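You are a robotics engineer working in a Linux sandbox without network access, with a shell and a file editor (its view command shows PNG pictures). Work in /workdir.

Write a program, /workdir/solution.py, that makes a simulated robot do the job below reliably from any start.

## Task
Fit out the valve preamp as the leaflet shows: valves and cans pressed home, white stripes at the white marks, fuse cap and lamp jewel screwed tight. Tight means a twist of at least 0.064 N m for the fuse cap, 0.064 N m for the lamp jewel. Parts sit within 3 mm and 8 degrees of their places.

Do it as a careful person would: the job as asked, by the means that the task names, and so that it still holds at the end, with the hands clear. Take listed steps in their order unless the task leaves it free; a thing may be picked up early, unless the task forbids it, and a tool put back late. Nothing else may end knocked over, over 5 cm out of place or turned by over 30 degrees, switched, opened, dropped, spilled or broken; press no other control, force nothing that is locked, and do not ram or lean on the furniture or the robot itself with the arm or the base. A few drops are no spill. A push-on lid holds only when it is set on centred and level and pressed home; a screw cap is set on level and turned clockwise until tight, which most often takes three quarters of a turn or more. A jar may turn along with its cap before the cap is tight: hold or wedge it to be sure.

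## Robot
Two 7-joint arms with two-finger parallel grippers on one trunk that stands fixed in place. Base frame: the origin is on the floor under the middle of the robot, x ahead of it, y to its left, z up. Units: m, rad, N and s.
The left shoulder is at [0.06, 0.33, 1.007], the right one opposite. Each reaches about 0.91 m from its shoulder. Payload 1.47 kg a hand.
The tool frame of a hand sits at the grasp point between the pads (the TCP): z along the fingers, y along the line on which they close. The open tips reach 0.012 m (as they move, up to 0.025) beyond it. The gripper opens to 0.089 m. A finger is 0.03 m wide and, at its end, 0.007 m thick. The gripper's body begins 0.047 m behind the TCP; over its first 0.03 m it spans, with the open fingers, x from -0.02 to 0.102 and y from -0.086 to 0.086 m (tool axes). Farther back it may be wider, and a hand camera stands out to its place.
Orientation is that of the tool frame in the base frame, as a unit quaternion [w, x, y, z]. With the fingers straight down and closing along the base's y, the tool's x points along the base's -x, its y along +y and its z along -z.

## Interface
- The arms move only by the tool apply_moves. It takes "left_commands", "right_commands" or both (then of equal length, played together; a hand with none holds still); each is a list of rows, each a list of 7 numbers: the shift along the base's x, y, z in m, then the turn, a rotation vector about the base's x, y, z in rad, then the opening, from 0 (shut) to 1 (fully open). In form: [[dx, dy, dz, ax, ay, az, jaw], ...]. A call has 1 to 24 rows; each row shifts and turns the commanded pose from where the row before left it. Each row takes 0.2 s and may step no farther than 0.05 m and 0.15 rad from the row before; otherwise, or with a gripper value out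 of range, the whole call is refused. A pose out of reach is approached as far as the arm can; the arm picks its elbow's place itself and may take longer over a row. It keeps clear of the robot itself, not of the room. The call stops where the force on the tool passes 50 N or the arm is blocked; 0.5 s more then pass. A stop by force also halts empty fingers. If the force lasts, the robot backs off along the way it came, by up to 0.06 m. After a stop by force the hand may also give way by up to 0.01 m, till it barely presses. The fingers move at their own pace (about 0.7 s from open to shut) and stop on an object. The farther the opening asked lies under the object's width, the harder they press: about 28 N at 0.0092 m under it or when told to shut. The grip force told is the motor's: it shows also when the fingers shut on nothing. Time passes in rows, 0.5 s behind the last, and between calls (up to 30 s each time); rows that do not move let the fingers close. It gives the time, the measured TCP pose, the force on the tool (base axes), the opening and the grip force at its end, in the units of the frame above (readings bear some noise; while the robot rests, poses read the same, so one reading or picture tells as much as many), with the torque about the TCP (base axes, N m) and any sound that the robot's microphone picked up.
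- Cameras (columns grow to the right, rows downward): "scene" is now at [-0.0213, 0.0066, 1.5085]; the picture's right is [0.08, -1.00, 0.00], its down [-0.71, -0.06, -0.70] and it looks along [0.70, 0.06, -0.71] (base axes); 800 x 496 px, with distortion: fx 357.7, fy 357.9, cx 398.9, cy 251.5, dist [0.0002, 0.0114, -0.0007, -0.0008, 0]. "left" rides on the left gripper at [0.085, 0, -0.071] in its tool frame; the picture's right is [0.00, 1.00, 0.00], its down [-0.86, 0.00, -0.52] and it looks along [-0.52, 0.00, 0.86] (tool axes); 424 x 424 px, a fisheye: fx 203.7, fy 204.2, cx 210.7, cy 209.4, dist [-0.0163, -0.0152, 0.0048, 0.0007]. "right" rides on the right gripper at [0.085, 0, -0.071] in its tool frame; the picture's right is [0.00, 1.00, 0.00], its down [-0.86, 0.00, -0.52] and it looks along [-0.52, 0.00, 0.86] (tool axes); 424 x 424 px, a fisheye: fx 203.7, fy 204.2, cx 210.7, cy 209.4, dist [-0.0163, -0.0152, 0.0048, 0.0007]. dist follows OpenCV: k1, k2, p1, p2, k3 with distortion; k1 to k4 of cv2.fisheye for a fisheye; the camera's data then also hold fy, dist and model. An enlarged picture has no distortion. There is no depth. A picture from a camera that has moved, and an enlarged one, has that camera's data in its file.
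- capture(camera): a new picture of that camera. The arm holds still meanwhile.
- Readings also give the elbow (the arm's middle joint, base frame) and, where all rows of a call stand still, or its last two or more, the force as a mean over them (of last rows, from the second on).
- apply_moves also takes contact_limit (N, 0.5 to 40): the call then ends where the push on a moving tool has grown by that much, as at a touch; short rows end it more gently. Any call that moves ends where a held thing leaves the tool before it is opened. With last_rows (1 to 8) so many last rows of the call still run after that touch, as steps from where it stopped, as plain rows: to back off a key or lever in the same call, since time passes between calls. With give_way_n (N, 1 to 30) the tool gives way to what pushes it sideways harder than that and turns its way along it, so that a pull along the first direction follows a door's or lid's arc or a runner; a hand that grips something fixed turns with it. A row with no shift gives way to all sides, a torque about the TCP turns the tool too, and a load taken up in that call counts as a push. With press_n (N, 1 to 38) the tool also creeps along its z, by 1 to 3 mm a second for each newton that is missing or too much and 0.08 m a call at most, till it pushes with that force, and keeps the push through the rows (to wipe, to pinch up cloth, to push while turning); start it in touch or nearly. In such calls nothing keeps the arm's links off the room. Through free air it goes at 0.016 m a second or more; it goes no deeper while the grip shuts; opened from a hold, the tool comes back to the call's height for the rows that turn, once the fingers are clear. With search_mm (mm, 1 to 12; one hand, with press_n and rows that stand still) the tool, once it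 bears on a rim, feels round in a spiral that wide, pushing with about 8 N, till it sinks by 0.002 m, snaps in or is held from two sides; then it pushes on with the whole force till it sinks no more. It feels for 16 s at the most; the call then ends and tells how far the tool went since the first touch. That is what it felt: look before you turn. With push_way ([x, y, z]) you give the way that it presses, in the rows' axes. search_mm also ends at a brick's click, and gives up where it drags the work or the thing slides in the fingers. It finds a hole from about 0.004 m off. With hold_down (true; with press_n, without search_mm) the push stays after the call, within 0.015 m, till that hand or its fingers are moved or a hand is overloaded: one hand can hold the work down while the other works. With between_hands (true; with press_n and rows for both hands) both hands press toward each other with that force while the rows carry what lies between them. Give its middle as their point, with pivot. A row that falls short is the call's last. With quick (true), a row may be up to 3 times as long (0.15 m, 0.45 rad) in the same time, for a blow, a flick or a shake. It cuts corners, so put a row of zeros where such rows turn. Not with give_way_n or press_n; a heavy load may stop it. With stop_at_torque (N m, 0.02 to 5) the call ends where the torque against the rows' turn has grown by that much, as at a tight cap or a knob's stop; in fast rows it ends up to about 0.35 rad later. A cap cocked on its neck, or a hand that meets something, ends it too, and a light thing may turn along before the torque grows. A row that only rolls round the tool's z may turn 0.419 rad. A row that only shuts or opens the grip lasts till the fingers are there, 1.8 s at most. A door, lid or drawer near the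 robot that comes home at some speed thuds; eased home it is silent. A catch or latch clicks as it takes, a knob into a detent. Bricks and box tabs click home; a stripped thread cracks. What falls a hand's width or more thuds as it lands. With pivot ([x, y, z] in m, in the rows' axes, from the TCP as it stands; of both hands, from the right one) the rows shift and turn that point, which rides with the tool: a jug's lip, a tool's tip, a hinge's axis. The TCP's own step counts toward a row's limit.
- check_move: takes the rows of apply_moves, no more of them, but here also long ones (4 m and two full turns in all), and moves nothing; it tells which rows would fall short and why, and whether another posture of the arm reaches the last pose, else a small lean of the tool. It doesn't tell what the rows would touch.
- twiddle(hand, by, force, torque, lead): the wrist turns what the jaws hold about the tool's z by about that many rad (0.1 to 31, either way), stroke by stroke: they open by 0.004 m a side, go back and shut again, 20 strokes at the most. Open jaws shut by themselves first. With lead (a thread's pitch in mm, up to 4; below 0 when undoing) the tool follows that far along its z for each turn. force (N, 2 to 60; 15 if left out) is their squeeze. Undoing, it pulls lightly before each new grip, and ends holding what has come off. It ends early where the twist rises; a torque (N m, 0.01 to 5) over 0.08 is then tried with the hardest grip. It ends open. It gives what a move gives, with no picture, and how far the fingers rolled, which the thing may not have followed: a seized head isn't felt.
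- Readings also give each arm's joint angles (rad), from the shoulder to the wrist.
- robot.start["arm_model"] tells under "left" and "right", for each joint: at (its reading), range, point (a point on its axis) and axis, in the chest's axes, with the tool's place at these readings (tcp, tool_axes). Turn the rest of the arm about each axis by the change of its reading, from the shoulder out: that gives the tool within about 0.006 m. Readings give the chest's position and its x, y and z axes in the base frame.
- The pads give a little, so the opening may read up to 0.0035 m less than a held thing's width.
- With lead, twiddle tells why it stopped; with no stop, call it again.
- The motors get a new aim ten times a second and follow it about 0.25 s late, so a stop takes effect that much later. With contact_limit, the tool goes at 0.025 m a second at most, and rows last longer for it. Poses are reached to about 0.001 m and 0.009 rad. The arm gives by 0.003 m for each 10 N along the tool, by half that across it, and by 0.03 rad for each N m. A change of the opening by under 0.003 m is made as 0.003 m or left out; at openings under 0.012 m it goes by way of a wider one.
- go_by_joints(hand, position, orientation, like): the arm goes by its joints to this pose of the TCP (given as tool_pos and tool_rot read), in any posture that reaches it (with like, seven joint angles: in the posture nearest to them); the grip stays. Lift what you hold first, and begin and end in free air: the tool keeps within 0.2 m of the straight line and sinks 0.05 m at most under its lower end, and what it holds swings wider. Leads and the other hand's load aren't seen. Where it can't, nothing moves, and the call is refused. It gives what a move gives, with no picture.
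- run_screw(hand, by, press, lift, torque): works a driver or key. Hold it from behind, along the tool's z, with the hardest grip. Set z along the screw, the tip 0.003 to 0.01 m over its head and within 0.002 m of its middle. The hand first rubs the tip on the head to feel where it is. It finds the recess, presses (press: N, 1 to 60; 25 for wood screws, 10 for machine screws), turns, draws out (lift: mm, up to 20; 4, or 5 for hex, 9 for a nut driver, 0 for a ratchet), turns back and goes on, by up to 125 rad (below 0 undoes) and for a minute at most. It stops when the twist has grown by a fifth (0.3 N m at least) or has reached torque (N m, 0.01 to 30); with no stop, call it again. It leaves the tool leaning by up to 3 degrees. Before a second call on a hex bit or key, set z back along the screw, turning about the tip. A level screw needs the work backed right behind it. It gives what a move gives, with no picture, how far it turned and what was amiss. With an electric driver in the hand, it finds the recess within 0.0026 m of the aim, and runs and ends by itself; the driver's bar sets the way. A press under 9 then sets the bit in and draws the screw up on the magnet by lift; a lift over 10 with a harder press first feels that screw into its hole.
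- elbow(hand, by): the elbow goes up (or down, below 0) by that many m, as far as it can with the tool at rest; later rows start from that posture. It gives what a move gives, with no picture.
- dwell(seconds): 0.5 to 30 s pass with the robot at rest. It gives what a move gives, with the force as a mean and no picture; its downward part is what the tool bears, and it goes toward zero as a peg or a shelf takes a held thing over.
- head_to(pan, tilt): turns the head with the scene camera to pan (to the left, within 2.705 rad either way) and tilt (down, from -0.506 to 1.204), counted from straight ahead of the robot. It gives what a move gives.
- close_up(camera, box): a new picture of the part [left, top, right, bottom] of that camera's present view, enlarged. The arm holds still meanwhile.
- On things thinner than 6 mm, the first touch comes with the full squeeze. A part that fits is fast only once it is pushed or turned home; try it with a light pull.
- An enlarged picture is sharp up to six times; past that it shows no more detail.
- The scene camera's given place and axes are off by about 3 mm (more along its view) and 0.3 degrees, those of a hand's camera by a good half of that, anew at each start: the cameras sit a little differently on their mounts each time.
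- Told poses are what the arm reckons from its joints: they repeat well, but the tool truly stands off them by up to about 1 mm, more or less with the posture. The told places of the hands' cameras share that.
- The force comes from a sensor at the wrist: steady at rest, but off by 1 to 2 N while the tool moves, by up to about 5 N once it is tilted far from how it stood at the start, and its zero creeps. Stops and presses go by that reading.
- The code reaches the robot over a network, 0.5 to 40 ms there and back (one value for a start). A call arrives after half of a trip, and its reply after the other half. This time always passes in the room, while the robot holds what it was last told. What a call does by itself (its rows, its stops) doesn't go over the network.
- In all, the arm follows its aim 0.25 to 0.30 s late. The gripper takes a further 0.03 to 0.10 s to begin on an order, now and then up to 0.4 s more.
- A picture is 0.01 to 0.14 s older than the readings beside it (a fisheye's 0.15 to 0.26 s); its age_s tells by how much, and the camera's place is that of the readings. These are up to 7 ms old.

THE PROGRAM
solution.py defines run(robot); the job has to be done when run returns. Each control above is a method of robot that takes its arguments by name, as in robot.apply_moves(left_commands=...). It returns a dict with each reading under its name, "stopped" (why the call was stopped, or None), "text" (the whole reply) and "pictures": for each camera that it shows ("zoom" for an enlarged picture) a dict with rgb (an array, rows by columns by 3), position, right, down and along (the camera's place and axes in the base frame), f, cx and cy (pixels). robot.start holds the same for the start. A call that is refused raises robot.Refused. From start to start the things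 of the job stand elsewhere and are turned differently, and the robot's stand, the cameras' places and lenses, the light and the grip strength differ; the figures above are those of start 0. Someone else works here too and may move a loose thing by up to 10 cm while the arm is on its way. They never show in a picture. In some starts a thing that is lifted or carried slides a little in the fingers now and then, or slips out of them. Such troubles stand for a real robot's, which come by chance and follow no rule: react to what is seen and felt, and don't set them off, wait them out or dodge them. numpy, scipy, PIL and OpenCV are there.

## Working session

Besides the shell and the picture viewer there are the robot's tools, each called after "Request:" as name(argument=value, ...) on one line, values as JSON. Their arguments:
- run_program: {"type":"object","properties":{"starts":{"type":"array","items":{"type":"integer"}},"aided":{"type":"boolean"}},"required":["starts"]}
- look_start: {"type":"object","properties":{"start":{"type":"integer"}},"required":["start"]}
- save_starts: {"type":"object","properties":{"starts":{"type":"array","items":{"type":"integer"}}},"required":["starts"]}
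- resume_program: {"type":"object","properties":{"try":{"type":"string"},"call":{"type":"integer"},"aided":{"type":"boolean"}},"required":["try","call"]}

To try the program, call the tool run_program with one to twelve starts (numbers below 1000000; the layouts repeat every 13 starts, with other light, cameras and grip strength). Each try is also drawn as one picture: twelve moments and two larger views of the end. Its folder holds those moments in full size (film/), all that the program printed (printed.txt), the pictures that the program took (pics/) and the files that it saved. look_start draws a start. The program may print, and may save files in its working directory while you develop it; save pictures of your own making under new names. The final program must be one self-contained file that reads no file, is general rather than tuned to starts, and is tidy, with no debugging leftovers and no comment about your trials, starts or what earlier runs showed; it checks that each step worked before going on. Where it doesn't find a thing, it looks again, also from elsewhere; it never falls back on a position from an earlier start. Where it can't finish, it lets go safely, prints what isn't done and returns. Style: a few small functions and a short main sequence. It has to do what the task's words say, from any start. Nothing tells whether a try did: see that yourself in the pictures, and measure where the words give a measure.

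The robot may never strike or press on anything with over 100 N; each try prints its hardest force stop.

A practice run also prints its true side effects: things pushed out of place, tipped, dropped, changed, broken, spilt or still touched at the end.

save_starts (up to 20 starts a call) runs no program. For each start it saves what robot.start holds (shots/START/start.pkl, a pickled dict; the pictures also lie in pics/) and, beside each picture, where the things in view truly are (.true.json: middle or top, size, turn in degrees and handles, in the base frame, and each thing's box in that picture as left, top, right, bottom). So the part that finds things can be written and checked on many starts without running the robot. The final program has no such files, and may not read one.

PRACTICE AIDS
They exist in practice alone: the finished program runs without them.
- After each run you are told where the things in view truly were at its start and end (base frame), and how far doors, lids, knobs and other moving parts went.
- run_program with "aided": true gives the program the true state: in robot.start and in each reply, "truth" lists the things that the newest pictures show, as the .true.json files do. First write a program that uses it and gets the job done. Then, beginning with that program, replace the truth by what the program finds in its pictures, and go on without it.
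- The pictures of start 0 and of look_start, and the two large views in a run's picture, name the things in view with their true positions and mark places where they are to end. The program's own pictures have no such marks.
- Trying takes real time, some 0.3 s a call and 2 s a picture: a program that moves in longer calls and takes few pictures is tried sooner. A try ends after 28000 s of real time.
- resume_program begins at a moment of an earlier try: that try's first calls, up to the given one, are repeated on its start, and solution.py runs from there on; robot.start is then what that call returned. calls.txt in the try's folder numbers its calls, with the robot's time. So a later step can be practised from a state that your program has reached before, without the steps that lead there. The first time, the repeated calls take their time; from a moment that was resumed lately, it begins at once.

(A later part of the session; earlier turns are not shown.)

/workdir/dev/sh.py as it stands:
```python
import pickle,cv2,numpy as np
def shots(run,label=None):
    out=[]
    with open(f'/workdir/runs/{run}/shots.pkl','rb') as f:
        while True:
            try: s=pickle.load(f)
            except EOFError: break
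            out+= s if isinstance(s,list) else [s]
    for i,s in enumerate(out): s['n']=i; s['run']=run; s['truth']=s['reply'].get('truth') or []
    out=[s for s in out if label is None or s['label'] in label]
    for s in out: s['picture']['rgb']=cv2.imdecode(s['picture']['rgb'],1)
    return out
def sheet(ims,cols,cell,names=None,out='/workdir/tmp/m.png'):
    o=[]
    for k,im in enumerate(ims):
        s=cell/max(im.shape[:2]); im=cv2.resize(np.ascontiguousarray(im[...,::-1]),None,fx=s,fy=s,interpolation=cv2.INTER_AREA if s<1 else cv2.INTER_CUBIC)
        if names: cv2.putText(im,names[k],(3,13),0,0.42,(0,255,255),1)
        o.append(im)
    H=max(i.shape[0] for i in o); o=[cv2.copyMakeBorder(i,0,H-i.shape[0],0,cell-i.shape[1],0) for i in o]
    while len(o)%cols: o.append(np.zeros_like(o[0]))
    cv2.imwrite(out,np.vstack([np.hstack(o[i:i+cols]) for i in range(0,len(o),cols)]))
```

Request:
run_program(starts=[104,105,106,107,108,109,110,111,112,113,114,115])

```text
start 104: the program ran to its end; ended at 972 s after 635 calls; force stops 0; side effects: none; picture: runs/038_start104/film.png
truly, at the start (base frame, m): valve preamp middle [0.772, 0.011, 0.797], turned -93.0 degrees; output valve middle [0.744, 0.297, 0.799], turned -62.0 degrees; rectifier valve middle [0.712, 0.233, 0.789], turned -167.0 degrees; small valve middle [0.653, 0.263, 0.782], turned -117.0 degrees; small valve middle [0.685, 0.327, 0.782], turned -117.0 degrees; small valve middle [0.632, 0.354, 0.782], turned -117.0 degrees; shield can middle [0.641, -0.139, 0.772], turned -56.0 degrees; shield can middle [0.754, -0.201, 0.772], turned -79.0 degrees; shield can middle [0.636, 0.002, 0.772], turned -104.0 degrees; fuse cap middle [0.644, -0.083, 0.753], turned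 -116.0 degrees; lamp jewel middle [0.591, -0.06, 0.752], turned -52.0 degrees; door lever middle [0.339, 0.522, 1.021], turned to -0.0 degrees (shut 0.0, open 40.0); tall block middle [0.57, -0.282, 0.78], turned -94.0 degrees; tall block middle [0.643, -0.282, 0.78], turned -87.0 degrees; short block middle [0.563, -0.356, 0.755], turned -86.0 degrees; extra tall block middle [0.727, -0.278, 0.792], turned -94.0 degrees
truly, at the end (base frame, m): valve preamp middle [0.772, 0.011, 0.797], turned -93.0 degrees; output valve middle [0.818, 0.109, 0.85], turned -94.0 degrees; rectifier valve middle [0.814, 0.031, 0.84], turned -93.0 degrees; small valve middle [0.738, 0.019, 0.827], turned -135.0 degrees; small valve middle [0.744, 0.133, 0.827], turned -146.0 degrees; small valve middle [0.741, 0.076, 0.827], turned -145.0 degrees; shield can middle [0.744, 0.133, 0.828], turned -21.0 degrees; shield can middle [0.741, 0.076, 0.828], turned 6.0 degrees; shield can middle [0.738, 0.019, 0.828], turned -120.0 degrees; fuse cap middle [0.731, -0.102, 0.82], turned -115.0 degrees; lamp jewel middle [0.734, -0.042, 0.812], turned -70.0 degrees; door lever middle [0.339, 0.522, 1.021], turned to -0.0 degrees (shut 0.0, open 40.0); door middle [0.05, 0.522, 0.999], turned to 0.0 degrees (shut 0.0, open 100.0); tall block middle [0.57, -0.282, 0.78], turned -94.0 degrees; short block middle [0.563, -0.356, 0.755], turned -86.0 degrees; short block middle [0.563, -0.428, 0.755], turned -91.0 degrees
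truly, parts that move: door lever turns from 0 (shut) to 40 (open) degrees: -0 at the start, -0 to -0 on the way, -0 at the end; door turns from 0 (shut) to 100 (open) degrees: 0 at the start, 0 to 0 on the way, 0 at the end
Done.

start 105: the program ran to its end; ended at 998 s after 682 calls; force stops 0; side effects: none; picture: runs/038_start105/film.png
truly, at the start (base frame, m): valve preamp middle [0.811, 0.031, 0.797], turned -91.0 degrees; output valve middle [0.728, 0.343, 0.799], turned -52.0 degrees; rectifier valve middle [0.707, 0.274, 0.789], turned -157.0 degrees; small valve middle [0.644, 0.293, 0.782], turned -107.0 degrees; small valve middle [0.664, 0.362, 0.782], turned -107.0 degrees; small valve middle [0.607, 0.379, 0.782], turned -107.0 degrees; shield can middle [0.693, -0.159, 0.772], turned -103.0 degrees; shield can middle [0.623, -0.22, 0.772], turned -111.0 degrees; shield can middle [0.648, -0.093, 0.772], turned -101.0 degrees; fuse cap middle [0.693, -0.229, 0.753], turned -115.0 degrees; lamp jewel middle [0.551, -0.168, 0.752], turned -108.0 degrees; door lever middle [0.339, 0.522, 1.021], turned to -0.0 degrees (shut 0.0, open 40.0); tall block middle [0.57, -0.282, 0.78], turned -94.0 degrees; valve holder middle [0.658, 0.326, 0.75], turned -107.0 degrees; tall block middle [0.643, -0.282, 0.78], turned -87.0 degrees; short block middle [0.563, -0.356, 0.755], turned -86.0 degrees
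truly, at the end (base frame, m): valve preamp middle [0.81, 0.031, 0.797], turned -91.0 degrees; output valve middle [0.852, 0.13, 0.851], turned -91.0 degrees; rectifier valve middle [0.852, 0.052, 0.84], turned -90.0 degrees; small valve middle [0.777, 0.037, 0.827], turned -125.0 degrees; small valve middle [0.778, 0.151, 0.827], turned -134.0 degrees; small valve middle [0.777, 0.094, 0.827], turned -141.0 degrees; shield can middle [0.778, 0.151, 0.828], turned -84.0 degrees; shield can middle [0.777, 0.094, 0.828], turned -12.0 degrees; shield can middle [0.776, 0.037, 0.828], turned -106.0 degrees; fuse cap middle [0.775, -0.084, 0.82], turned -65.0 degrees; lamp jewel middle [0.776, -0.024, 0.812], turned -118.0 degrees; door lever middle [0.339, 0.522, 1.021], turned to -0.0 degrees (shut 0.0, open 40.0); door middle [0.05, 0.522, 0.999], turned to 0.0 degrees (shut 0.0, open 100.0); tall block middle [0.57, -0.282, 0.78], turned -94.0 degrees; short block middle [0.563, -0.356, 0.755], turned -86.0 degrees; short block middle [0.563, -0.428, 0.755], turned -91.0 degrees
truly, parts that move: door lever turns from 0 (shut) to 40 (open) degrees: -0 at the start, -0 to -0 on the way, -0 at the end; door turns from 0 (shut) to 100 (open) degrees: 0 at the start, 0 to 0 on the way, 0 at the end
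Done.

start 106: the program ran to its end; ended at 1018 s after 667 calls; force stops 0; side effects: none; picture: runs/038_start106/film.png
truly, at the start (base frame, m): valve preamp middle [0.809, 0.005, 0.797], turned -100.0 degrees; output valve middle [0.72, 0.312, 0.799], turned -55.0 degrees; rectifier valve middle [0.695, 0.244, 0.789], turned -160.0 degrees; small valve middle [0.633, 0.267, 0.782], turned -110.0 degrees; small valve middle [0.658, 0.335, 0.782], turned -110.0 degrees; small valve middle [0.602, 0.356, 0.782], turned -110.0 degrees; shield can middle [0.754, -0.195, 0.772], turned -66.0 degrees; shield can middle [0.651, -0.143, 0.772], turned -80.0 degrees; shield can middle [0.589, -0.073, 0.772], turned -85.0 degrees; fuse cap middle [0.656, 0.021, 0.753], turned -80.0 degrees; lamp jewel middle [0.582, -0.222, 0.752], turned -108.0 degrees; door lever middle [0.339, 0.522, 1.021], turned to -0.0 degrees (shut 0.0, open 40.0); tall block middle [0.57, -0.282, 0.78], turned -94.0 degrees; door middle [0.05, 0.522, 0.999], turned to 0.0 degrees (shut 0.0, open 100.0); tall block middle [0.643, -0.282, 0.78], turned -87.0 degrees; valve holder middle [0.649, 0.3, 0.75], turned -110.0 degrees
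truly, at the end (base frame, m): valve preamp middle [0.808, 0.005, 0.797], turned -100.0 degrees; output valve middle [0.866, 0.096, 0.85], turned -101.0 degrees; rectifier valve middle [0.853, 0.019, 0.84], turned -100.0 degrees; small valve middle [0.776, 0.017, 0.827], turned -127.0 degrees; small valve middle [0.796, 0.129, 0.827], turned -141.0 degrees; small valve middle [0.786, 0.073, 0.827], turned -138.0 degrees; shield can middle [0.796, 0.129, 0.828], turned -10.0 degrees; shield can middle [0.786, 0.073, 0.828], turned -53.0 degrees; shield can middle [0.776, 0.017, 0.828], turned -55.0 degrees; fuse cap middle [0.755, -0.103, 0.82], turned -112.0 degrees; lamp jewel middle [0.765, -0.043, 0.812], turned -77.0 degrees; door lever middle [0.339, 0.522, 1.021], turned to -0.0 degrees (shut 0.0, open 40.0); door middle [0.05, 0.522, 0.999], turned to 0.0 degrees (shut 0.0, open 100.0); tall block middle [0.57, -0.282, 0.78], turned -94.0 degrees; short block middle [0.563, -0.356, 0.755], turned -86.0 degrees; short block middle [0.563, -0.428, 0.755], turned -91.0 degrees
truly, parts that move: door lever turns from 0 (shut) to 40 (open) degrees: -0 at the start, -0 to -0 on the way, -0 at the end; door turns from 0 (shut) to 100 (open) degrees: 0 at the start, 0 to 0 on the way, 0 at the end
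Done.

start 107: the program ran to its end; ended at 1184 s after 811 calls; force stops 0; side effects: none; picture: runs/038_start107/film.png
truly, at the start (base frame, m): valve preamp middle [0.782, -0.044, 0.797], turned -91.0 degrees; output valve middle [0.717, 0.312, 0.799], turned 0.0 degrees; rectifier valve middle [0.758, 0.254, 0.789], turned -105.0 degrees; small valve middle [0.705, 0.215, 0.782], turned -55.0 degrees; small valve middle [0.663, 0.274, 0.782], turned -55.0 degrees; small valve middle [0.614, 0.239, 0.782], turned -55.0 degrees; shield can middle [0.661, -0.159, 0.772], turned -92.0 degrees; shield can middle [0.631, -0.226, 0.772], turned -109.0 degrees; shield can middle [0.626, 0.007, 0.772], turned -89.0 degrees; fuse cap middle [0.661, -0.078, 0.753], turned -56.0 degrees; lamp jewel middle [0.583, -0.162, 0.752], turned -85.0 degrees; door lever middle [0.339, 0.522, 1.021], turned to -0.0 degrees (shut 0.0, open 40.0); valve holder middle [0.687, 0.247, 0.75], turned -55.0 degrees; tall block middle [0.57, -0.282, 0.78], turned -94.0 degrees
truly, at the end (base frame, m): valve preamp middle [0.781, -0.044, 0.797], turned -92.0 degrees; output valve middle [0.824, 0.055, 0.851], turned -92.0 degrees; rectifier valve middle [0.823, -0.023, 0.84], turned -85.0 degrees; small valve middle [0.748, -0.037, 0.827], turned -68.0 degrees; small valve middle [0.751, 0.077, 0.827], turned -69.0 degrees; small valve middle [0.749, 0.02, 0.827], turned -64.0 degrees; shield can middle [0.751, 0.077, 0.828], turned -44.0 degrees; shield can middle [0.749, 0.02, 0.828], turned 12.0 degrees; shield can middle [0.748, -0.037, 0.828], turned -102.0 degrees; fuse cap middle [0.744, -0.158, 0.82], turned -34.0 degrees; lamp jewel middle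 [0.746, -0.098, 0.812], turned -100.0 degrees; door lever middle [0.339, 0.522, 1.021], turned to -0.0 degrees (shut 0.0, open 40.0); door middle [0.05, 0.522, 0.999], turned to 0.0 degrees (shut 0.0, open 100.0); tall block middle [0.57, -0.282, 0.78], turned -94.0 degrees; short block middle [0.563, -0.356, 0.755], turned -86.0 degrees; short block middle [0.563, -0.428, 0.755], turned -91.0 degrees
truly, parts that move: door lever turns from 0 (shut) to 40 (open) degrees: -0 at the start, -0 to -0 on the way, -0 at the end; door turns from 0 (shut) to 100 (open) degrees: 0 at the start, 0 to 0 on the way, 0 at the end
red can: it was hemmed in and has been set aside
Done.

start 108: the program ran to its end; ended at 973 s after 643 calls; force stops 0; side effects: none; picture: runs/038_start108/film.png
truly, at the start (base frame, m): valve preamp middle [0.797, -0.038, 0.797], turned -100.0 degrees; output valve middle [0.708, 0.28, 0.799], turned -65.0 degrees; rectifier valve middle [0.672, 0.218, 0.789], turned -170.0 degrees; small valve middle [0.615, 0.251, 0.782], turned -120.0 degrees; small valve middle [0.651, 0.313, 0.782], turned -120.0 degrees; small valve middle [0.599, 0.343, 0.782], turned -120.0 degrees; shield can middle [0.554, -0.051, 0.772], turned -116.0 degrees; shield can middle [0.629, -0.162, 0.772], turned -70.0 degrees; shield can middle [0.583, 0.024, 0.772], turned -121.0 degrees; fuse cap middle [0.618, -0.075, 0.753], turned -79.0 degrees; lamp jewel middle [0.524, -0.19, 0.752], turned -85.0 degrees; door lever middle [0.339, 0.522, 1.021], turned to -0.0 degrees (shut 0.0, open 40.0); valve holder middle [0.636, 0.28, 0.75], turned -120.0 degrees; tall block middle [0.57, -0.282, 0.78], turned -94.0 degrees; door middle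 [0.05, 0.522, 0.999], turned to 0.0 degrees (shut 0.0, open 100.0); tall block middle [0.643, -0.282, 0.78], turned -87.0 degrees
truly, at the end (base frame, m): valve preamp middle [0.797, -0.039, 0.797], turned -100.0 degrees; output valve middle [0.854, 0.053, 0.851], turned -100.0 degrees; rectifier valve middle [0.842, -0.024, 0.84], turned -99.0 degrees; small valve middle [0.765, -0.027, 0.827], turned -139.0 degrees; small valve middle [0.785, 0.086, 0.827], turned -148.0 degrees; small valve middle [0.775, 0.029, 0.827], turned -154.0 degrees; shield can middle [0.784, 0.086, 0.828], turned -95.0 degrees; shield can middle [0.775, 0.029, 0.828], turned -35.0 degrees; shield can middle [0.765, -0.027, 0.828], turned -97.0 degrees; fuse cap middle [0.744, -0.146, 0.82], turned -108.0 degrees; lamp jewel middle [0.754, -0.087, 0.812], turned -98.0 degrees; door lever middle [0.339, 0.522, 1.021], turned to -0.0 degrees (shut 0.0, open 40.0); door middle [0.05, 0.522, 0.999], turned to 0.0 degrees (shut 0.0, open 100.0); tall block middle [0.57, -0.282, 0.78], turned -94.0 degrees; short block middle [0.563, -0.356, 0.755], turned -86.0 degrees; short block middle [0.563, -0.428, 0.755], turned -91.0 degrees
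truly, parts that move: door lever turns from 0 (shut) to 40 (open) degrees: -0 at the start, -0 to -0 on the way, -0 at the end; door turns from 0 (shut) to 100 (open) degrees: 0 at the start, 0 to 0 on the way, 0 at the end
Done.

start 109: the program ran to its end; ended at 1043 s after 709 calls; force stops 0; side effects: none; picture: runs/038_start109/film.png
truly, at the start (base frame, m): valve preamp middle [0.78, -0.035, 0.797], turned -90.0 degrees; output valve middle [0.674, 0.341, 0.799], turned -14.0 degrees; rectifier valve middle [0.699, 0.274, 0.789], turned -119.0 degrees; small valve middle [0.638, 0.251, 0.782], turned -69.0 degrees; small valve middle [0.612, 0.318, 0.782], turned -69.0 degrees; small valve middle [0.556, 0.296, 0.782], turned -69.0 degrees; shield can middle [0.613, -0.169, 0.772], turned -98.0 degrees; shield can middle [0.649, -0.225, 0.772], turned -105.0 degrees; shield can middle [0.583, -0.045, 0.772], turned -125.0 degrees; fuse cap middle [0.542, -0.146, 0.753], turned -112.0 degrees; lamp jewel middle [0.599, -0.234, 0.752], turned -121.0 degrees; door lever middle [0.339, 0.522, 1.021], turned to -0.0 degrees (shut 0.0, open 40.0); valve holder middle [0.629, 0.286, 0.75], turned -69.0 degrees; tall block middle [0.57, -0.282, 0.78], turned -94.0 degrees; tall block middle [0.643, -0.282, 0.78], turned -87.0 degrees; short block middle [0.563, -0.356, 0.755], turned -86.0 degrees
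truly, at the end (base frame, m): valve preamp middle [0.779, -0.034, 0.797], turned -90.0 degrees; output valve middle [0.819, 0.066, 0.851], turned -93.0 degrees; rectifier valve middle [0.82, -0.012, 0.84], turned -90.0 degrees; small valve middle [0.745, -0.029, 0.827], turned -82.0 degrees; small valve middle [0.745, 0.085, 0.827], turned -86.0 degrees; small valve middle [0.745, 0.028, 0.827], turned -87.0 degrees; shield can middle [0.745, 0.086, 0.828], turned -58.0 degrees; shield can middle [0.745, 0.029, 0.828], turned -7.0 degrees; shield can middle [0.745, -0.028, 0.828], turned -146.0 degrees; fuse cap middle [0.745, -0.149, 0.82], turned -129.0 degrees; lamp jewel middle [0.745, -0.089, 0.812], turned -72.0 degrees; door lever middle [0.339, 0.522, 1.021], turned to -0.0 degrees (shut 0.0, open 40.0); door middle [0.05, 0.522, 0.999], turned to 0.0 degrees (shut 0.0, open 100.0); tall block middle [0.57, -0.282, 0.78], turned -94.0 degrees; short block middle [0.563, -0.356, 0.755], turned -86.0 degrees; short block middle [0.563, -0.428, 0.755], turned -91.0 degrees
truly, parts that move: door lever turns from 0 (shut) to 40 (open) degrees: -0 at the start, -0 to -0 on the way, -0 at the end; door turns from 0 (shut) to 100 (open) degrees: 0 at the start, 0 to 0 on the way, 0 at the end
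Done.

start 110: the program ran to its end; ended at 953 s after 649 calls; force stops 0; side effects: none; picture: runs/038_start110/film.png
truly, at the start (base frame, m): valve preamp middle [0.816, -0.027, 0.797], turned -82.0 degrees; output valve middle [0.729, 0.313, 0.799], turned -22.0 degrees; rectifier valve middle [0.745, 0.243, 0.789], turned -127.0 degrees; small valve middle [0.681, 0.228, 0.782], turned -77.0 degrees; small valve middle [0.665, 0.298, 0.782], turned -77.0 degrees; small valve middle [0.606, 0.284, 0.782], turned -77.0 degrees; shield can middle [0.654, -0.148, 0.772], turned -83.0 degrees; shield can middle [0.665, -0.23, 0.772], turned -89.0 degrees; shield can middle [0.653, -0.045, 0.772], turned -67.0 degrees; fuse cap middle [0.558, -0.032, 0.753], turned -90.0 degrees; lamp jewel middle [0.57, -0.212, 0.752], turned -92.0 degrees; door lever middle [0.339, 0.522, 1.021], turned to -0.0 degrees (shut 0.0, open 40.0); valve holder middle [0.677, 0.264, 0.75], turned -77.0 degrees; tall block middle [0.57, -0.282, 0.78], turned -94.0 degrees
truly, at the end (base frame, m): valve preamp middle [0.816, -0.027, 0.797], turned -82.0 degrees; output valve middle [0.843, 0.078, 0.85], turned -81.0 degrees; rectifier valve middle [0.854, 0.0, 0.84], turned -81.0 degrees; small valve middle [0.782, -0.026, 0.827], turned -113.0 degrees; small valve middle [0.767, 0.087, 0.827], turned -93.0 degrees; small valve middle [0.774, 0.031, 0.827], turned -90.0 degrees; shield can middle [0.767, 0.087, 0.828], turned -95.0 degrees; shield can middle [0.774, 0.031, 0.828], turned 68.0 degrees; shield can middle [0.782, -0.026, 0.828], turned -70.0 degrees; fuse cap middle [0.798, -0.146, 0.82], turned -112.0 degrees; lamp jewel middle [0.79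, -0.086, 0.812], turned -60.0 degrees; door lever middle [0.339, 0.522, 1.021], turned to -0.0 degrees (shut 0.0, open 40.0); door middle [0.05, 0.522, 0.999], turned to 0.0 degrees (shut 0.0, open 100.0); tall block middle [0.57, -0.282, 0.78], turned -94.0 degrees; short block middle [0.563, -0.356, 0.755], turned -86.0 degrees; short block middle [0.563, -0.428, 0.755], turned -91.0 degrees
truly, parts that move: door lever turns from 0 (shut) to 40 (open) degrees: -0 at the start, -0 to -0 on the way, -0 at the end; door turns from 0 (shut) to 100 (open) degrees: 0 at the start, 0 to 0 on the way, 0 at the end
Done.

start 111: the program ran to its end; ended at 1001 s after 679 calls; force stops 0; side effects: none; picture: runs/038_start111/film.png
truly, at the start (base frame, m): valve preamp middle [0.779, 0.023, 0.797], turned -88.0 degrees; output valve middle [0.708, 0.346, 0.799], turned -28.0 degrees; rectifier valve middle [0.717, 0.275, 0.789], turned -133.0 degrees; small valve middle [0.652, 0.266, 0.782], turned -83.0 degrees; small valve middle [0.642, 0.337, 0.782], turned -83.0 degrees; small valve middle [0.583, 0.329, 0.782], turned -83.0 degrees; shield can middle [0.561, -0.065, 0.772], turned -111.0 degrees; shield can middle [0.527, -0.15, 0.772], turned -90.0 degrees; shield can middle [0.588, -0.007, 0.772], turned -51.0 degrees; fuse cap middle [0.711, -0.172, 0.753], turned -58.0 degrees; lamp jewel middle [0.578, -0.202, 0.752], turned -100.0 degrees; door lever middle [0.339, 0.522, 1.021], turned to -0.0 degrees (shut 0.0, open 40.0); tall block middle [0.57, -0.282, 0.78], turned -94.0 degrees; tall block middle [0.643, -0.282, 0.78], turned -87.0 degrees; short block middle [0.563, -0.356, 0.755], turned -86.0 degrees; extra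 tall block middle [0.727, -0.278, 0.792], turned -94.0 degrees
truly, at the end (base frame, m): valve preamp middle [0.779, 0.023, 0.797], turned -89.0 degrees; output valve middle [0.817, 0.124, 0.85], turned -89.0 degrees; rectifier valve middle [0.819, 0.046, 0.84], turned -88.0 degrees; small valve middle [0.745, 0.028, 0.827], turned -111.0 degrees; small valve middle [0.742, 0.142, 0.827], turned -104.0 degrees; small valve middle [0.743, 0.085, 0.827], turned -103.0 degrees; shield can middle [0.742, 0.142, 0.828], turned -95.0 degrees; shield can middle [0.743, 0.085, 0.828], turned -50.0 degrees; shield can middle [0.745, 0.028, 0.828], turned -65.0 degrees; fuse cap middle [0.747, -0.093, 0.82], turned -63.0 degrees; lamp jewel middle [0.746, -0.033, 0.812], turned -95.0 degrees; door lever middle [0.339, 0.522, 1.021], turned to -0.0 degrees (shut 0.0, open 40.0); door middle [0.05, 0.522, 0.999], turned to 0.0 degrees (shut 0.0, open 100.0); tall block middle [0.57, -0.282, 0.78], turned -94.0 degrees; short block middle [0.563, -0.356, 0.755], turned -86.0 degrees; short block middle [0.563, -0.428, 0.755], turned -91.0 degrees
truly, parts that move: door lever turns from 0 (shut) to 40 (open) degrees: -0 at the start, -0 to -0 on the way, -0 at the end; door turns from 0 (shut) to 100 (open) degrees: 0 at the start, 0 to 0 on the way, 0 at the end
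Done.

start 112: the program ran to its end; ended at 1384 s after 953 calls; force stops 0; side effects: none; picture: runs/038_start112/film.png
truly, at the start (base frame, m): valve preamp middle [0.798, -0.028, 0.797], turned -92.0 degrees; output valve middle [0.663, 0.352, 0.799], turned -3.0 degrees; rectifier valve middle [0.702, 0.291, 0.789], turned -108.0 degrees; small valve middle [0.646, 0.256, 0.782], turned -58.0 degrees; small valve middle [0.608, 0.316, 0.782], turned -58.0 degrees; small valve middle [0.557, 0.284, 0.782], turned -58.0 degrees; shield can middle [0.627, -0.139, 0.772], turned -84.0 degrees; shield can middle [0.641, -0.226, 0.772], turned -107.0 degrees; shield can middle [0.673, -0.042, 0.772], turned -96.0 degrees; fuse cap middle [0.565, -0.172, 0.753], turned -90.0 degrees; lamp jewel middle [0.553, -0.074, 0.752], turned -123.0 degrees; door lever middle [0.339, 0.522, 1.021], turned to -0.0 degrees (shut 0.0, open 40.0); valve holder middle [0.63, 0.288, 0.75], turned -58.0 degrees; tall block middle [0.57, -0.282, 0.78], turned -94.0 degrees; tall block middle [0.643, -0.282, 0.78], turned -87.0 degrees
truly, at the end (base frame, m): valve preamp middle [0.798, -0.028, 0.797], turned -92.0 degrees; output valve middle [0.842, 0.071, 0.85], turned -93.0 degrees; rectifier valve middle [0.84, -0.007, 0.84], turned -91.0 degrees; small valve middle [0.764, -0.02, 0.827], turned -72.0 degrees; small valve middle [0.768, 0.094, 0.827], turned -79.0 degrees; small valve middle [0.766, 0.037, 0.827], turned -80.0 degrees; shield can middle [0.768, 0.094, 0.828], turned -47.0 degrees; shield can middle [0.766, 0.037, 0.828], turned 19.0 degrees; shield can middle [0.764, -0.02, 0.828], turned -117.0 degrees; fuse cap middle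 [0.76, -0.141, 0.82], turned -20.0 degrees; lamp jewel middle [0.762, -0.081, 0.812], turned -146.0 degrees; door lever middle [0.339, 0.522, 1.021], turned to -0.0 degrees (shut 0.0, open 40.0); door middle [0.05, 0.522, 0.999], turned to 0.0 degrees (shut 0.0, open 100.0); tall block middle [0.57, -0.282, 0.78], turned -94.0 degrees; short block middle [0.563, -0.356, 0.755], turned -86.0 degrees; short block middle [0.563, -0.428, 0.755], turned -91.0 degrees
truly, parts that move: door lever turns from 0 (shut) to 40 (open) degrees: -0 at the start, -0 to -0 on the way, -0 at the end; door turns from 0 (shut) to 100 (open) degrees: 0 at the start, 0 to 0 on the way, 0 at the end
fuse cap: it is not where it should be
Done.

start 113: the program ran to its end; ended at 1034 s after 712 calls; force stops 0; side effects: none; picture: runs/038_start113/film.png
truly, at the start (base frame, m): valve preamp middle [0.805, -0.004, 0.797], turned -86.0 degrees; output valve middle [0.736, 0.326, 0.799], turned -59.0 degrees; rectifier valve middle [0.708, 0.26, 0.789], turned -164.0 degrees; small valve middle [0.647, 0.287, 0.782], turned -114.0 degrees; small valve middle [0.676, 0.353, 0.782], turned -114.0 degrees; small valve middle [0.621, 0.377, 0.782], turned -114.0 degrees; shield can middle [0.639, -0.133, 0.772], turned -79.0 degrees; shield can middle [0.654, -0.214, 0.772], turned -78.0 degrees; shield can middle [0.635, 0.04, 0.772], turned -106.0 degrees; fuse cap middle [0.56, -0.11, 0.753], turned -69.0 degrees; lamp jewel middle [0.558, -0.175, 0.752], turned -74.0 degrees; door lever middle [0.339, 0.522, 1.021], turned to -0.0 degrees (shut 0.0, open 40.0); tall block middle [0.57, -0.282, 0.78], turned -94.0 degrees; tall block middle [0.643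, -0.282, 0.78], turned -87.0 degrees; valve holder middle [0.665, 0.318, 0.75], turned -114.0 degrees; short block middle [0.563, -0.356, 0.755], turned -86.0 degrees
truly, at the end (base frame, m): valve preamp middle [0.805, -0.004, 0.797], turned -87.0 degrees; output valve middle [0.84, 0.098, 0.85], turned -86.0 degrees; rectifier valve middle [0.845, 0.02, 0.84], turned -87.0 degrees; small valve middle [0.771, 0.0, 0.827], turned -134.0 degrees; small valve middle [0.764, 0.114, 0.827], turned -133.0 degrees; small valve middle [0.767, 0.057, 0.827], turned -145.0 degrees; shield can middle [0.764, 0.114, 0.828], turned -42.0 degrees; shield can middle [0.767, 0.057, 0.828], turned 19.0 degrees; shield can middle [0.771, 0.0, 0.828], turned -118.0 degrees; fuse cap middle [0.778, -0.121, 0.82], turned -101.0 degrees; lamp jewel middle [0.774, -0.061, 0.812], turned -80.0 degrees; door lever middle [0.339, 0.522, 1.021], turned to -0.0 degrees (shut 0.0, open 40.0); door middle [0.05, 0.522, 0.999], turned to 0.0 degrees (shut 0.0, open 100.0); tall block middle [0.57, -0.282, 0.78], turned -94.0 degrees; short block middle [0.563, -0.356, 0.755], turned -86.0 degrees; short block middle [0.563, -0.428, 0.755], turned -91.0 degrees
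truly, parts that move: door lever turns from 0 (shut) to 40 (open) degrees: -0 at the start, -0 to -0 on the way, -0 at the end; door turns from 0 (shut) to 100 (open) degrees: 0 at the start, 0 to 0 on the way, 0 at the end
Done.

start 114: the program ran to its end; ended at 977 s after 671 calls; force stops 0; side effects: none; picture: runs/038_start114/film.png
truly, at the start (base frame, m): valve preamp middle [0.841, -0.033, 0.797], turned -82.0 degrees; output valve middle [0.714, 0.336, 0.799], turned -38.0 degrees; rectifier valve middle [0.711, 0.264, 0.789], turned -143.0 degrees; small valve middle [0.645, 0.267, 0.782], turned -93.0 degrees; small valve middle [0.648, 0.339, 0.782], turned -93.0 degrees; small valve middle [0.588, 0.342, 0.782], turned -93.0 degrees; shield can middle [0.558, -0.041, 0.772], turned -113.0 degrees; shield can middle [0.644, -0.211, 0.772], turned -82.0 degrees; shield can middle [0.631, 0.019, 0.772], turned -99.0 degrees; fuse cap middle [0.706, 0.025, 0.753], turned -114.0 degrees; lamp jewel middle [0.579, -0.156, 0.752], turned -93.0 degrees; door lever middle [0.339, 0.522, 1.021], turned to -0.0 degrees (shut 0.0, open 40.0); valve holder middle [0.65, 0.303, 0.75], turned -93.0 degrees; tall block middle [0.57, -0.282, 0.78], turned -93.0 degrees; tall block middle [0.643, -0.282, 0.78], turned -87.0 degrees
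truly, at the end (base frame, m): valve preamp middle [0.841, -0.033, 0.797], turned -83.0 degrees; output valve middle [0.868, 0.071, 0.85], turned -83.0 degrees; rectifier valve middle [0.879, -0.006, 0.84], turned -83.0 degrees; small valve middle [0.807, -0.032, 0.827], turned -117.0 degrees; small valve middle [0.792, 0.081, 0.827], turned -107.0 degrees; small valve middle [0.799, 0.024, 0.827], turned -112.0 degrees; shield can middle [0.792, 0.081, 0.828], turned -130.0 degrees; shield can middle [0.799, 0.025, 0.828], turned -35.0 degrees; shield can middle [0.807, -0.032, 0.828], turned -104.0 degrees; fuse cap middle [0.822, -0.152, 0.82], turned -136.0 degrees; lamp jewel middle [0.815, -0.092, 0.812], turned -112.0 degrees; door lever middle [0.339, 0.522, 1.021], turned to -0.0 degrees (shut 0.0, open 40.0); door middle [0.05, 0.522, 0.999], turned to 0.0 degrees (shut 0.0, open 100.0); tall block middle [0.57, -0.282, 0.78], turned -93.0 degrees; short block middle [0.563, -0.356, 0.755], turned -86.0 degrees; short block middle [0.563, -0.428, 0.755], turned -91.0 degrees
truly, parts that move: door lever turns from 0 (shut) to 40 (open) degrees: -0 at the start, -0 to -0 on the way, -0 at the end; door turns from 0 (shut) to 100 (open) degrees: 0 at the start, 0 to 0 on the way, 0 at the end
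Done.

start 115: the program ran to its end; ended at 1068 s after 728 calls; force stops 0; side effects: none; picture: runs/038_start115/film.png
truly, at the start (base frame, m): valve preamp middle [0.816, -0.01, 0.797], turned -106.0 degrees; output valve middle [0.721, 0.342, 0.799], turned -40.0 degrees; rectifier valve middle [0.716, 0.27, 0.789], turned -145.0 degrees; small valve middle [0.65, 0.275, 0.782], turned -95.0 degrees; small valve middle [0.655, 0.347, 0.782], turned -95.0 degrees; small valve middle [0.596, 0.352, 0.782], turned -95.0 degrees; shield can middle [0.539, -0.059, 0.772], turned -89.0 degrees; shield can middle [0.711, -0.218, 0.772], turned -92.0 degrees; shield can middle [0.646, -0.046, 0.772], turned -77.0 degrees; fuse cap middle [0.661, -0.14, 0.753], turned -106.0 degrees; lamp jewel middle [0.565, -0.192, 0.752], turned -92.0 degrees; door lever middle [0.339, 0.522, 1.021], turned to -0.0 degrees (shut 0.0, open 40.0); short block middle [0.567, -0.572, 0.755], turned -92.0 degrees; short block middle [0.569, -0.5, 0.755], turned -88.0 degrees; short block middle [0.566, -0.644, 0.755], turned -94.0 degrees; tall block middle [0.567, -0.718, 0.78], turned -92.0 degrees
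truly, at the end (base frame, m): valve preamp middle [0.815, -0.009, 0.797], turned -106.0 degrees; output valve middle [0.882, 0.075, 0.851], turned -106.0 degrees; rectifier valve middle [0.861, 0.0, 0.84], turned -104.0 degrees; small valve middle [0.785, 0.006, 0.827], turned -105.0 degrees; small valve middle [0.816, 0.115, 0.827], turned -128.0 degrees; small valve middle [0.8, 0.061, 0.827], turned -132.0 degrees; shield can middle [0.816, 0.115, 0.828], turned -76.0 degrees; shield can middle [0.8, 0.061, 0.828], turned -2.0 degrees; shield can middle [0.784, 0.006, 0.828], turned -59.0 degrees; fuse cap middle [0.75, -0.11, 0.82], turned -131.0 degrees; lamp jewel middle [0.767, -0.053, 0.812], turned -106.0 degrees; door lever middle [0.339, 0.522, 1.021], turned to -0.0 degrees (shut 0.0, open 40.0); door middle [0.05, 0.522, 0.999], turned to 0.0 degrees (shut 0.0, open 100.0); tall block middle [0.57, -0.282, 0.78], turned -94.0 degrees; short block middle [0.563, -0.356, 0.755], turned -86.0 degrees; short block middle [0.563, -0.428, 0.755], turned -91.0 degrees
truly, parts that move: door lever turns from 0 (shut) to 40 (open) degrees: -0 at the start, -0 to -0 on the way, -0 at the end; door turns from 0 (shut) to 100 (open) degrees: 0 at the start, 0 to 0 on the way, 0 at the end
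Done.
```

```bash
cd /workdir; ls runs/038_start107 runs/038_start107/pics | head -60; head -120 runs/038_start107/calls.txt | cut -c1-200
```

```text
runs/038_start107:
calls.txt
film
film.png
pics
printed.txt
solution.py

runs/038_start107/pics:
000_left.json
000_left.png
000_right.json
000_right.png
000_scene.json
000_scene.png
006_zoom.json
006_zoom.png
011_zoom.json
011_zoom.png
015_zoom.json
015_zoom.png
024_zoom.json
024_zoom.png
033_zoom.json
033_zoom.png
038_zoom.json
038_zoom.png
049_zoom.json
049_zoom.png
056_zoom.json
056_zoom.png
061_zoom.json
061_zoom.png
073_zoom.json
073_zoom.png
078_zoom.json
078_zoom.png
082_zoom.json
082_zoom.png
094_zoom.json
094_zoom.png
095_zoom.json
095_zoom.png
126_zoom.json
126_zoom.png
138_zoom.json
138_zoom.png
144_zoom.json
144_zoom.png
148_zoom.json
148_zoom.png
157_zoom.json
157_zoom.png
162_zoom.json
162_zoom.png
167_zoom.json
167_zoom.png
175_zoom.json
175_zoom.png
180_zoom.json
1 2.2 s apply_moves
2 4.4 s apply_moves
3 5.5 s go_by_joints
4 7.7 s go_by_joints
5 7.7 s close_up
6 10.7 s go_by_joints
7 12.2 s go_by_joints
8 13.2 s dwell
9 13.2 s close_up
10 14.8 s go_by_joints
11 16.4 s go_by_joints
12 16.4 s close_up
13 19.4 s apply_moves
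14 20.9 s go_by_joints
15 22.1 s go_by_joints
16 23.1 s go_by_joints
17 24.0 s go_by_joints
18 25.0 s go_by_joints
19 26.0 s dwell
20 26.0 s close_up
21 26.8 s apply_moves
22 28.4 s go_by_joints
23 30.4 s go_by_joints
24 32.1 s go_by_joints
25 33.1 s apply_moves
26 34.1 s dwell
27 34.1 s close_up
28 34.9 s apply_moves
29 38.2 s apply_moves
30 39.2 s dwell
31 39.2 s close_up
32 41.3 s apply_moves
33 44.5 s apply_moves
34 46.6 s apply_moves
35 47.4 s apply_moves
36 49.4 s go_by_joints
37 50.6 s go_by_joints
38 51.8 s go_by_joints
39 52.8 s dwell
40 52.8 s close_up
41 54.1 s go_by_joints
42 55.5 s go_by_joints
43 57.2 s go_by_joints
44 58.2 s apply_moves
45 59.2 s dwell
46 59.2 s close_up
47 60.0 s apply_moves
48 63.1 s apply_moves
49 64.1 s dwell
50 64.1 s close_up
51 65.7 s apply_moves
52 66.9 s apply_moves
53 68.6 s apply_moves
54 69.6 s apply_moves
55 71.2 s go_by_joints
56 72.7 s go_by_joints
57 73.8 s go_by_joints
58 74.9 s go_by_joints
59 75.9 s dwell
60 75.9 s close_up
61 77.3 s go_by_joints
62 78.2 s apply_moves
63 79.2 s dwell
64 79.2 s close_up
65 80.1 s apply_moves
66 83.2 s apply_moves
67 84.2 s dwell
68 84.2 s close_up
69 85.7 s apply_moves
70 86.6 s apply_moves
71 88.2 s apply_moves
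72 89.2 s go_by_joints
73 90.3 s go_by_joints
74 91.4 s go_by_joints
75 92.4 s go_by_joints
76 93.4 s go_by_joints
77 94.4 s dwell
78 94.4 s close_up
79 94.5 s close_up
80 98.0 s apply_moves
81 99.2 s apply_moves
82 100.0 s apply_moves
83 100.7 s apply_moves
84 101.5 s apply_moves
85 102.3 s apply_moves
86 103.0 s apply_moves
87 103.8 s apply_moves
88 104.6 s apply_moves
89 105.3 s apply_moves
90 106.1 s apply_moves
91 106.9 s apply_moves
92 107.7 s apply_moves
93 108.4 s apply_moves
94 109.2 s apply_moves
95 110.0 s apply_moves
96 110.7 s apply_moves
97 111.5 s apply_moves
98 112.3 s apply_moves
99 113.0 s apply_moves
100 113.8 s apply_moves
101 115.4 s apply_moves
102 117.0 s apply_moves
103 119.0 s apply_moves
104 120.7 s go_by_joints
105 122.4 s go_by_joints
106 122.4 s close_up
107 125.1 s apply_moves
108 126.6 s go_by_joints
109 127.8 s go_by_joints
110 129.0 s go_by_joints
111 130.2 s go_by_joints
112 131.3 s go_by_joints
113 132.4 s go_by_joints
114 133.5 s go_by_joints
115 134.5 s dwell
116 134.6 s close_up
117 136.5 s go_by_joints
118 138.1 s go_by_joints
119 138.9 s apply_moves
120 139.9 s dwell
```

View /workdir/runs/038_start107/film.png

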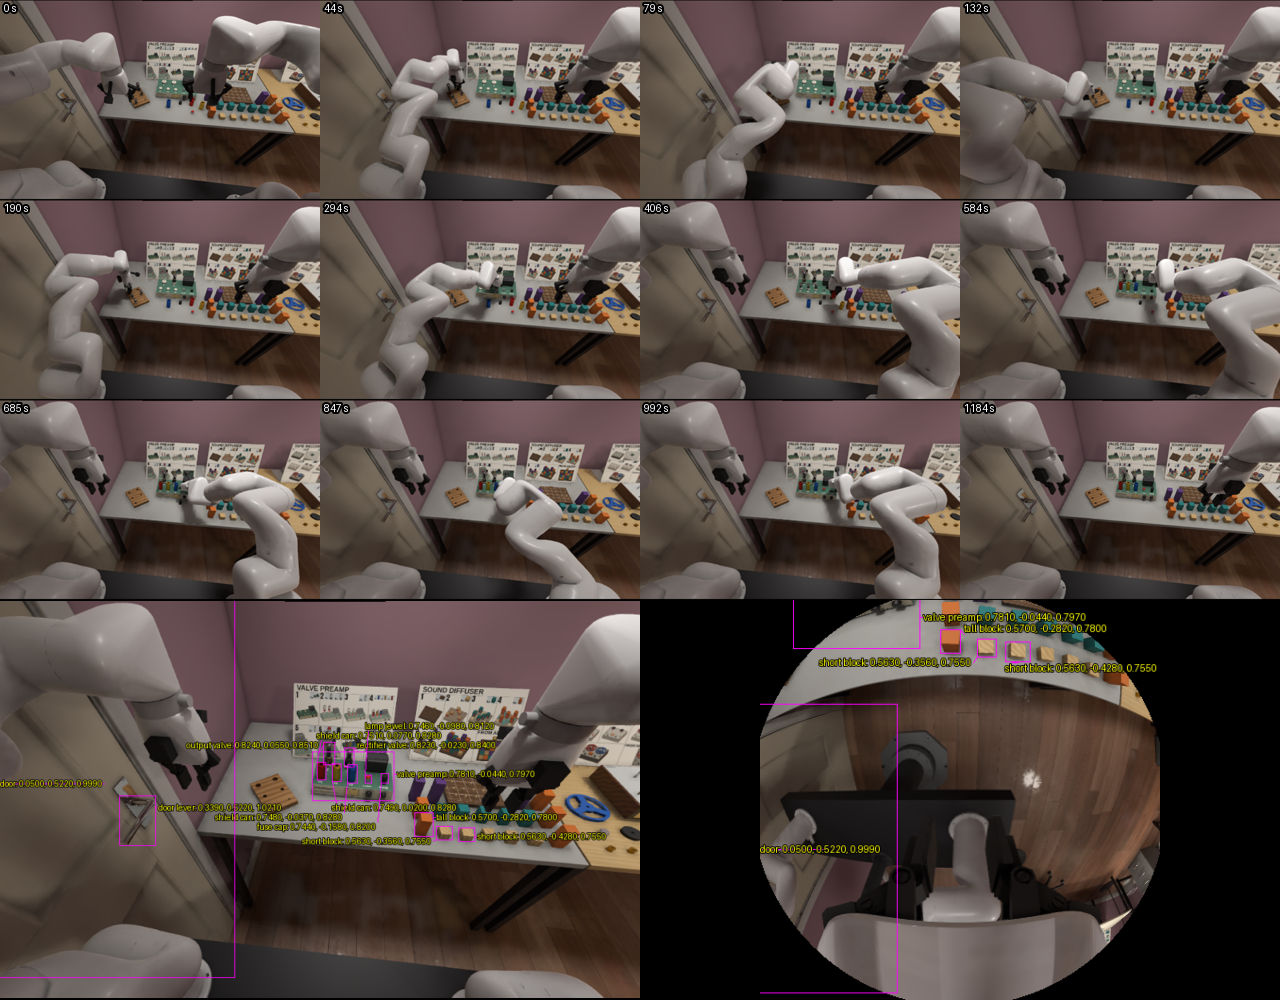

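```bash
cd /workdir && cat dev/debug.py | head -120; cat dev/view.py; cat runs/038_start107/pics/049_zoom.json
```

```text
# ======== development logging (not part of the final program)
import pickle as _pickle, functools as _ft, traceback as _tb
np.set_printoptions(precision=4, suppress=True, linewidth=200)
_D = {'truth': None, 'stack': [], 'part': None, 'bench': None, 'clock': 0}
_print = print
def _log(*a):
    with open('log.txt', 'a') as f:
        _print('%6.1f' % _D['clock'], *a, file=f)
def print(*a):
    _log('!!', *a); _print(*a)
def _mm(v): return None if v is None else np.round(1000 * np.asarray(v), 1)
_TN = {'rectifier': 'rectifier valve', 'valve V1': 'small valve', 'valve V2': 'small valve', 'valve V3': 'small valve',
       'red can': 'shield can', 'blue can': 'shield can', 'yellow can': 'shield can'}
def _true(name, near):
    T = [t for t in _D['truth'] or [] if t['name'] == _TN.get(name, name)]
    return min(T, key=lambda t: np.linalg.norm(np.array(t['centre'][:2]) - near[:2])) if T else None
def _vs(part, foot):
    t = _true(part.name, foot)
    return '' if t is None else 'TRUE-is %s tilt %s yaw %s' % (_mm(np.r_[t['centre'][:2], t['foot_top_z'][0]] - foot), t['tilt'], t['yaw'])

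class _Robot:
    def __init__(self, robot): self._r, self.start, self.Refused, self.n = robot, robot.start, robot.Refused, 0
    def __getattr__(self, name):
        def call(**k):
            try:
                r = getattr(self._r, name)(**k)
            except self.Refused as e:
                _log('   REFUSED', name, str(e)[:150]); raise
            self.n += 1
            _D['clock'] = r.get('clock', _D['clock'])
            if 'left_elbow' in r and self.n > 6 and r['left_elbow'][1] > _D.get('elbow', 0.345): _D['elbow'] = r['left_elbow'][1] + .003; _log('   ELBOW', '/'.join(_D['stack'][-2:]), r['left_elbow'], r['left_tool_pos'], r['left_joint angles'])
            if r.get('truth'):
                for t in r['truth']:
                    if 'block' in t['name'] or 'leaflet' in t['name']:
                        c = np.array(t['centre']); seen = _D.setdefault('blocks', [])
                        q = next((q for q in seen if q[0] == t['name'] and np.linalg.norm(q[1] - c) < .025), None)
                        if q is None: seen.append([t['name'], c])
                        elif np.linalg.norm(q[1] - c) > .0012: _log('!! MOVED', q, c); q[1] = c
                _D['truth'] = r['truth']
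            if name == 'close_up':
                _D['zoom'] = r['pictures']['zoom']
                if k['camera'] == 'scene': _keep(_D['zoom'])
            side = k.get('hand') or ('left' if 'left_commands' in k else 'right')
            if r.get('stopped'): _log('   STOP', '/'.join(_D['stack'][-2:]), r['stopped'][:70], r[side + '_tool_pos'], r[side + '_ft_force'], r[side + '_moment'], r[side + '_width'])
            for line in r['text'].split('\n'):
                if any(w in line for w in ('snap', 'thud', 'crack', 'click', 'clink', 'heard', 'sound')): _log('   SOUND', line[:120])
            if name == 'go_by_joints' and np.abs(np.array(k['like']) - r[side + '_joint angles']).max() > 0.15:
                _log('   UNLIKE', np.round(k['like'], 2), r[side + '_joint angles'])
            if name == 'apply_moves' and _D['stack'][-1:] and _D['stack'][-1] in ('press', 'relax', 'plug', 'screw', 'is_fast', 'screw_down', 'is_tight', 'regrip'):
                h = _D['hand']
                _log('      ', _D['stack'][-1], 'z %.1f' % (1000 * r[side + '_tool_pos'][2]), np.round(r[side + '_ft_force'], 1), 'Mz', r[side + '_moment'][2], 'w', r[side + '_width'],
                     'az %.0f' % np.degrees(Rotation.from_quat(np.roll(r[side + '_tool_rot'], -1)).as_euler('ZYX')[0]))
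            return r
        return call

def _keep(picture, hand=None):
    small = {k: v for k, v in picture.items() if k not in ('edges', 'hsv')}
    small['rgb'] = cv2.imencode('.png', picture['rgb'])[1]
    reply = {'truth': _D['truth']}
    if hand: reply.update(side=hand.side, pos=hand.pos, rot=hand.rot.as_quat(), width=hand.width)
    b = _D['bench']
    with open('shots.pkl', 'ab') as f:
        _pickle.dump(dict(label='/'.join([x for x in _D['stack'] if x != 'photo'][-2:]), picture=small, reply=reply, part=_D['part'] and _D['part'].name, clock=_D['clock'],
                          foot=_D['part'] and _D['part'].foot, amp=b and b.amp, offset=b and b.scene_offset), f)

def _wrap(name, after=None, before=None, owner=None):
    old = getattr(owner, name) if owner else globals()[name]
    def new(*a, **k):
        if before: before(*a, **k)
        _D['stack'].append(name)
        try:
            r = old(*a, **k)
            if after: after(r, *a, **k)
        finally:
            _D['stack'].pop()
        return r
    setattr(owner, name, new) if owner else globals().__setitem__(name, new)

def _fit_before(bench, part):
    _D['part'], _D['bench'], _D['elbow'] = part, bench, 0.345; _log('==', part.name, 'call', bench.robot.n)
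def _grip_after(r, *a):
    _D['hand'] = r[0][0]; _log('  grip', r[0][0].side, np.degrees(r[0][1:]).round(), '' if r[1] is None else ('!! ASIDE', r[1]))
def _held_after(r, hand, part):
    fr = hand.rot * tool_frame(0, part.tilt).inv(); g = hand.pos + hand.rot.apply(part.kind.pad); t = _true(part.name, g)
    _log('  held', None if r is None else np.round([1000 * r[0][0], 1000 * r[0][2], -57.3 * r[1].as_rotvec()[1], -57.3 * r[1].as_rotvec()[0]], 1), 'score %.2f' % _D['score'], 'w', hand.width,
         t and ('TRUE', _mm(fr.inv().apply(t['centre'] - g) - (part.height / 2 - part.kind.hold) * UP), 'tilt', t['tilt'], 'yaw-amp', round(t['yaw'] - np.degrees(_D['bench'].amp[2]))))
def _stripe_after(r, picture, foot):
    t = _true(_D['part'].name, foot); _log('  stripe', r and round(np.degrees(wrap(r)), 1), t and ('TRUE', round(np.degrees(wrap(np.radians(t['yaw'] - 90))))))
def _survey_after(r, b):
    _log('  survey amp', b.amp, 'holder', b.holder, [(p.name.split()[0], None if p.foot is None else _mm(p.foot[:2]).round().tolist()) for p in b.parts if p.paint and not p.fitted])
_wrap('photo', lambda r, hand, *a: _keep(r, hand))
_wrap('locate', lambda r, *a, **k: _D.update(score=r[1], moved=r[0] - a[2]))
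_wrap('fit_part', lambda r, pic, kind, g, reach: 'find_part' in _D['stack'] or 'spot_seat' in _D['stack'] or _log('  ', _D['stack'][-3], 'fit', 'score %.2f' % _D['score'], _mm(_D['moved'][:2]), _vs(_D['part'], g if r is None else r)))
_wrap('camera_mount', lambda r, h: _log('mount', _mm(r), _D['score']))
_wrap('spot_seat', lambda r, *a: _log('  seat score %.2f' % _D['score'], _mm(_D['moved'][:2])))
_wrap('spot_held', _held_after); _wrap('find_stripe', _stripe_after)
_wrap('has_slid', lambda r, *a: r and _log('!! slid'))
_wrap('fit', None, _fit_before); _wrap('plan', _grip_after)
_wrap('sweep', lambda r, *a: _log('  sweep', np.degrees(r).round(), 'tilt', round(np.degrees(a[3]))), owner=Room)
_wrap('survey', _survey_after, owner=Bench); _wrap('align', lambda r, b: _log('align', _mm(b.scene_offset), _D['score']), owner=Bench)
for _n in ('spot', 'take', 'face_mark', 'turn_in_place', 'bring', 'press', 'relax', 'is_fast', 'plug', 'screw', 'drop_in', 'let_go', 'set_down', 'find_part', 'carry', 'regrip'): _wrap(_n)
_wrap('glide', lambda r, h, pos, rot: _log('!! GLIDE', h.side, pos, h.joints), owner=Hand)
_wrap('is_tight', lambda r, *a: _log('  tight', r)); _wrap('screw_down', lambda r, *a: _log('  turns', round(r[0] / 2 / np.pi, 2), r[1]))
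_run = run
def run(robot):
    try:
        _run(_Robot(robot))
    except Exception:
        _log(_tb.format_exc()); raise
    _log('END')
import sys; sys.path.insert(0,'/workdir/dev')
from sh import *
run,labels,cols,cell=sys.argv[1],sys.argv[2].split(','),int(sys.argv[3]),int(sys.argv[4])
ims=[];n=[]
for r in run.split(','):
  for s in shots(r,labels):
    if len(sys.argv)>5 and not any(k in (s.get('part') or '') for k in sys.argv[5].split(',')): continue
    ims.append(s['picture']['rgb']); n.append(f"{r[-2:]} {s['n']} {s['label']} {s.get('part')}")
sheet(ims,cols,cell,n)
{"position": [0.6565, 0.1884, 1.0077], "right": [0.5607, -0.828, 0.0012], "down": [-0.8262, -0.5595, -0.0673], "along": [0.0564, 0.0367, -0.9977], "f": 691.8, "cx": 214.8, "cy": 562.5, "age_s": 0.232}
```

```bash
cd /workdir && python3 - <<'E'
from PIL import Image, ImageDraw
import glob
fs=sorted(glob.glob('runs/038_start107/pics/*_zoom.png'))[:16]
W=400
im=Image.new('RGB',(W*4,W*4))
for i,f in enumerate(fs):
    a=Image.open(f).convert('RGB'); a.thumbnail((W,W)); ImageDraw.Draw(a).text((3,3),f.split('/')[-1],fill='yellow'); im.paste(a,(W*(i%4),W*(i//4)))
im.save('tmp/m107.png')
E
```

```text
(no output)
```

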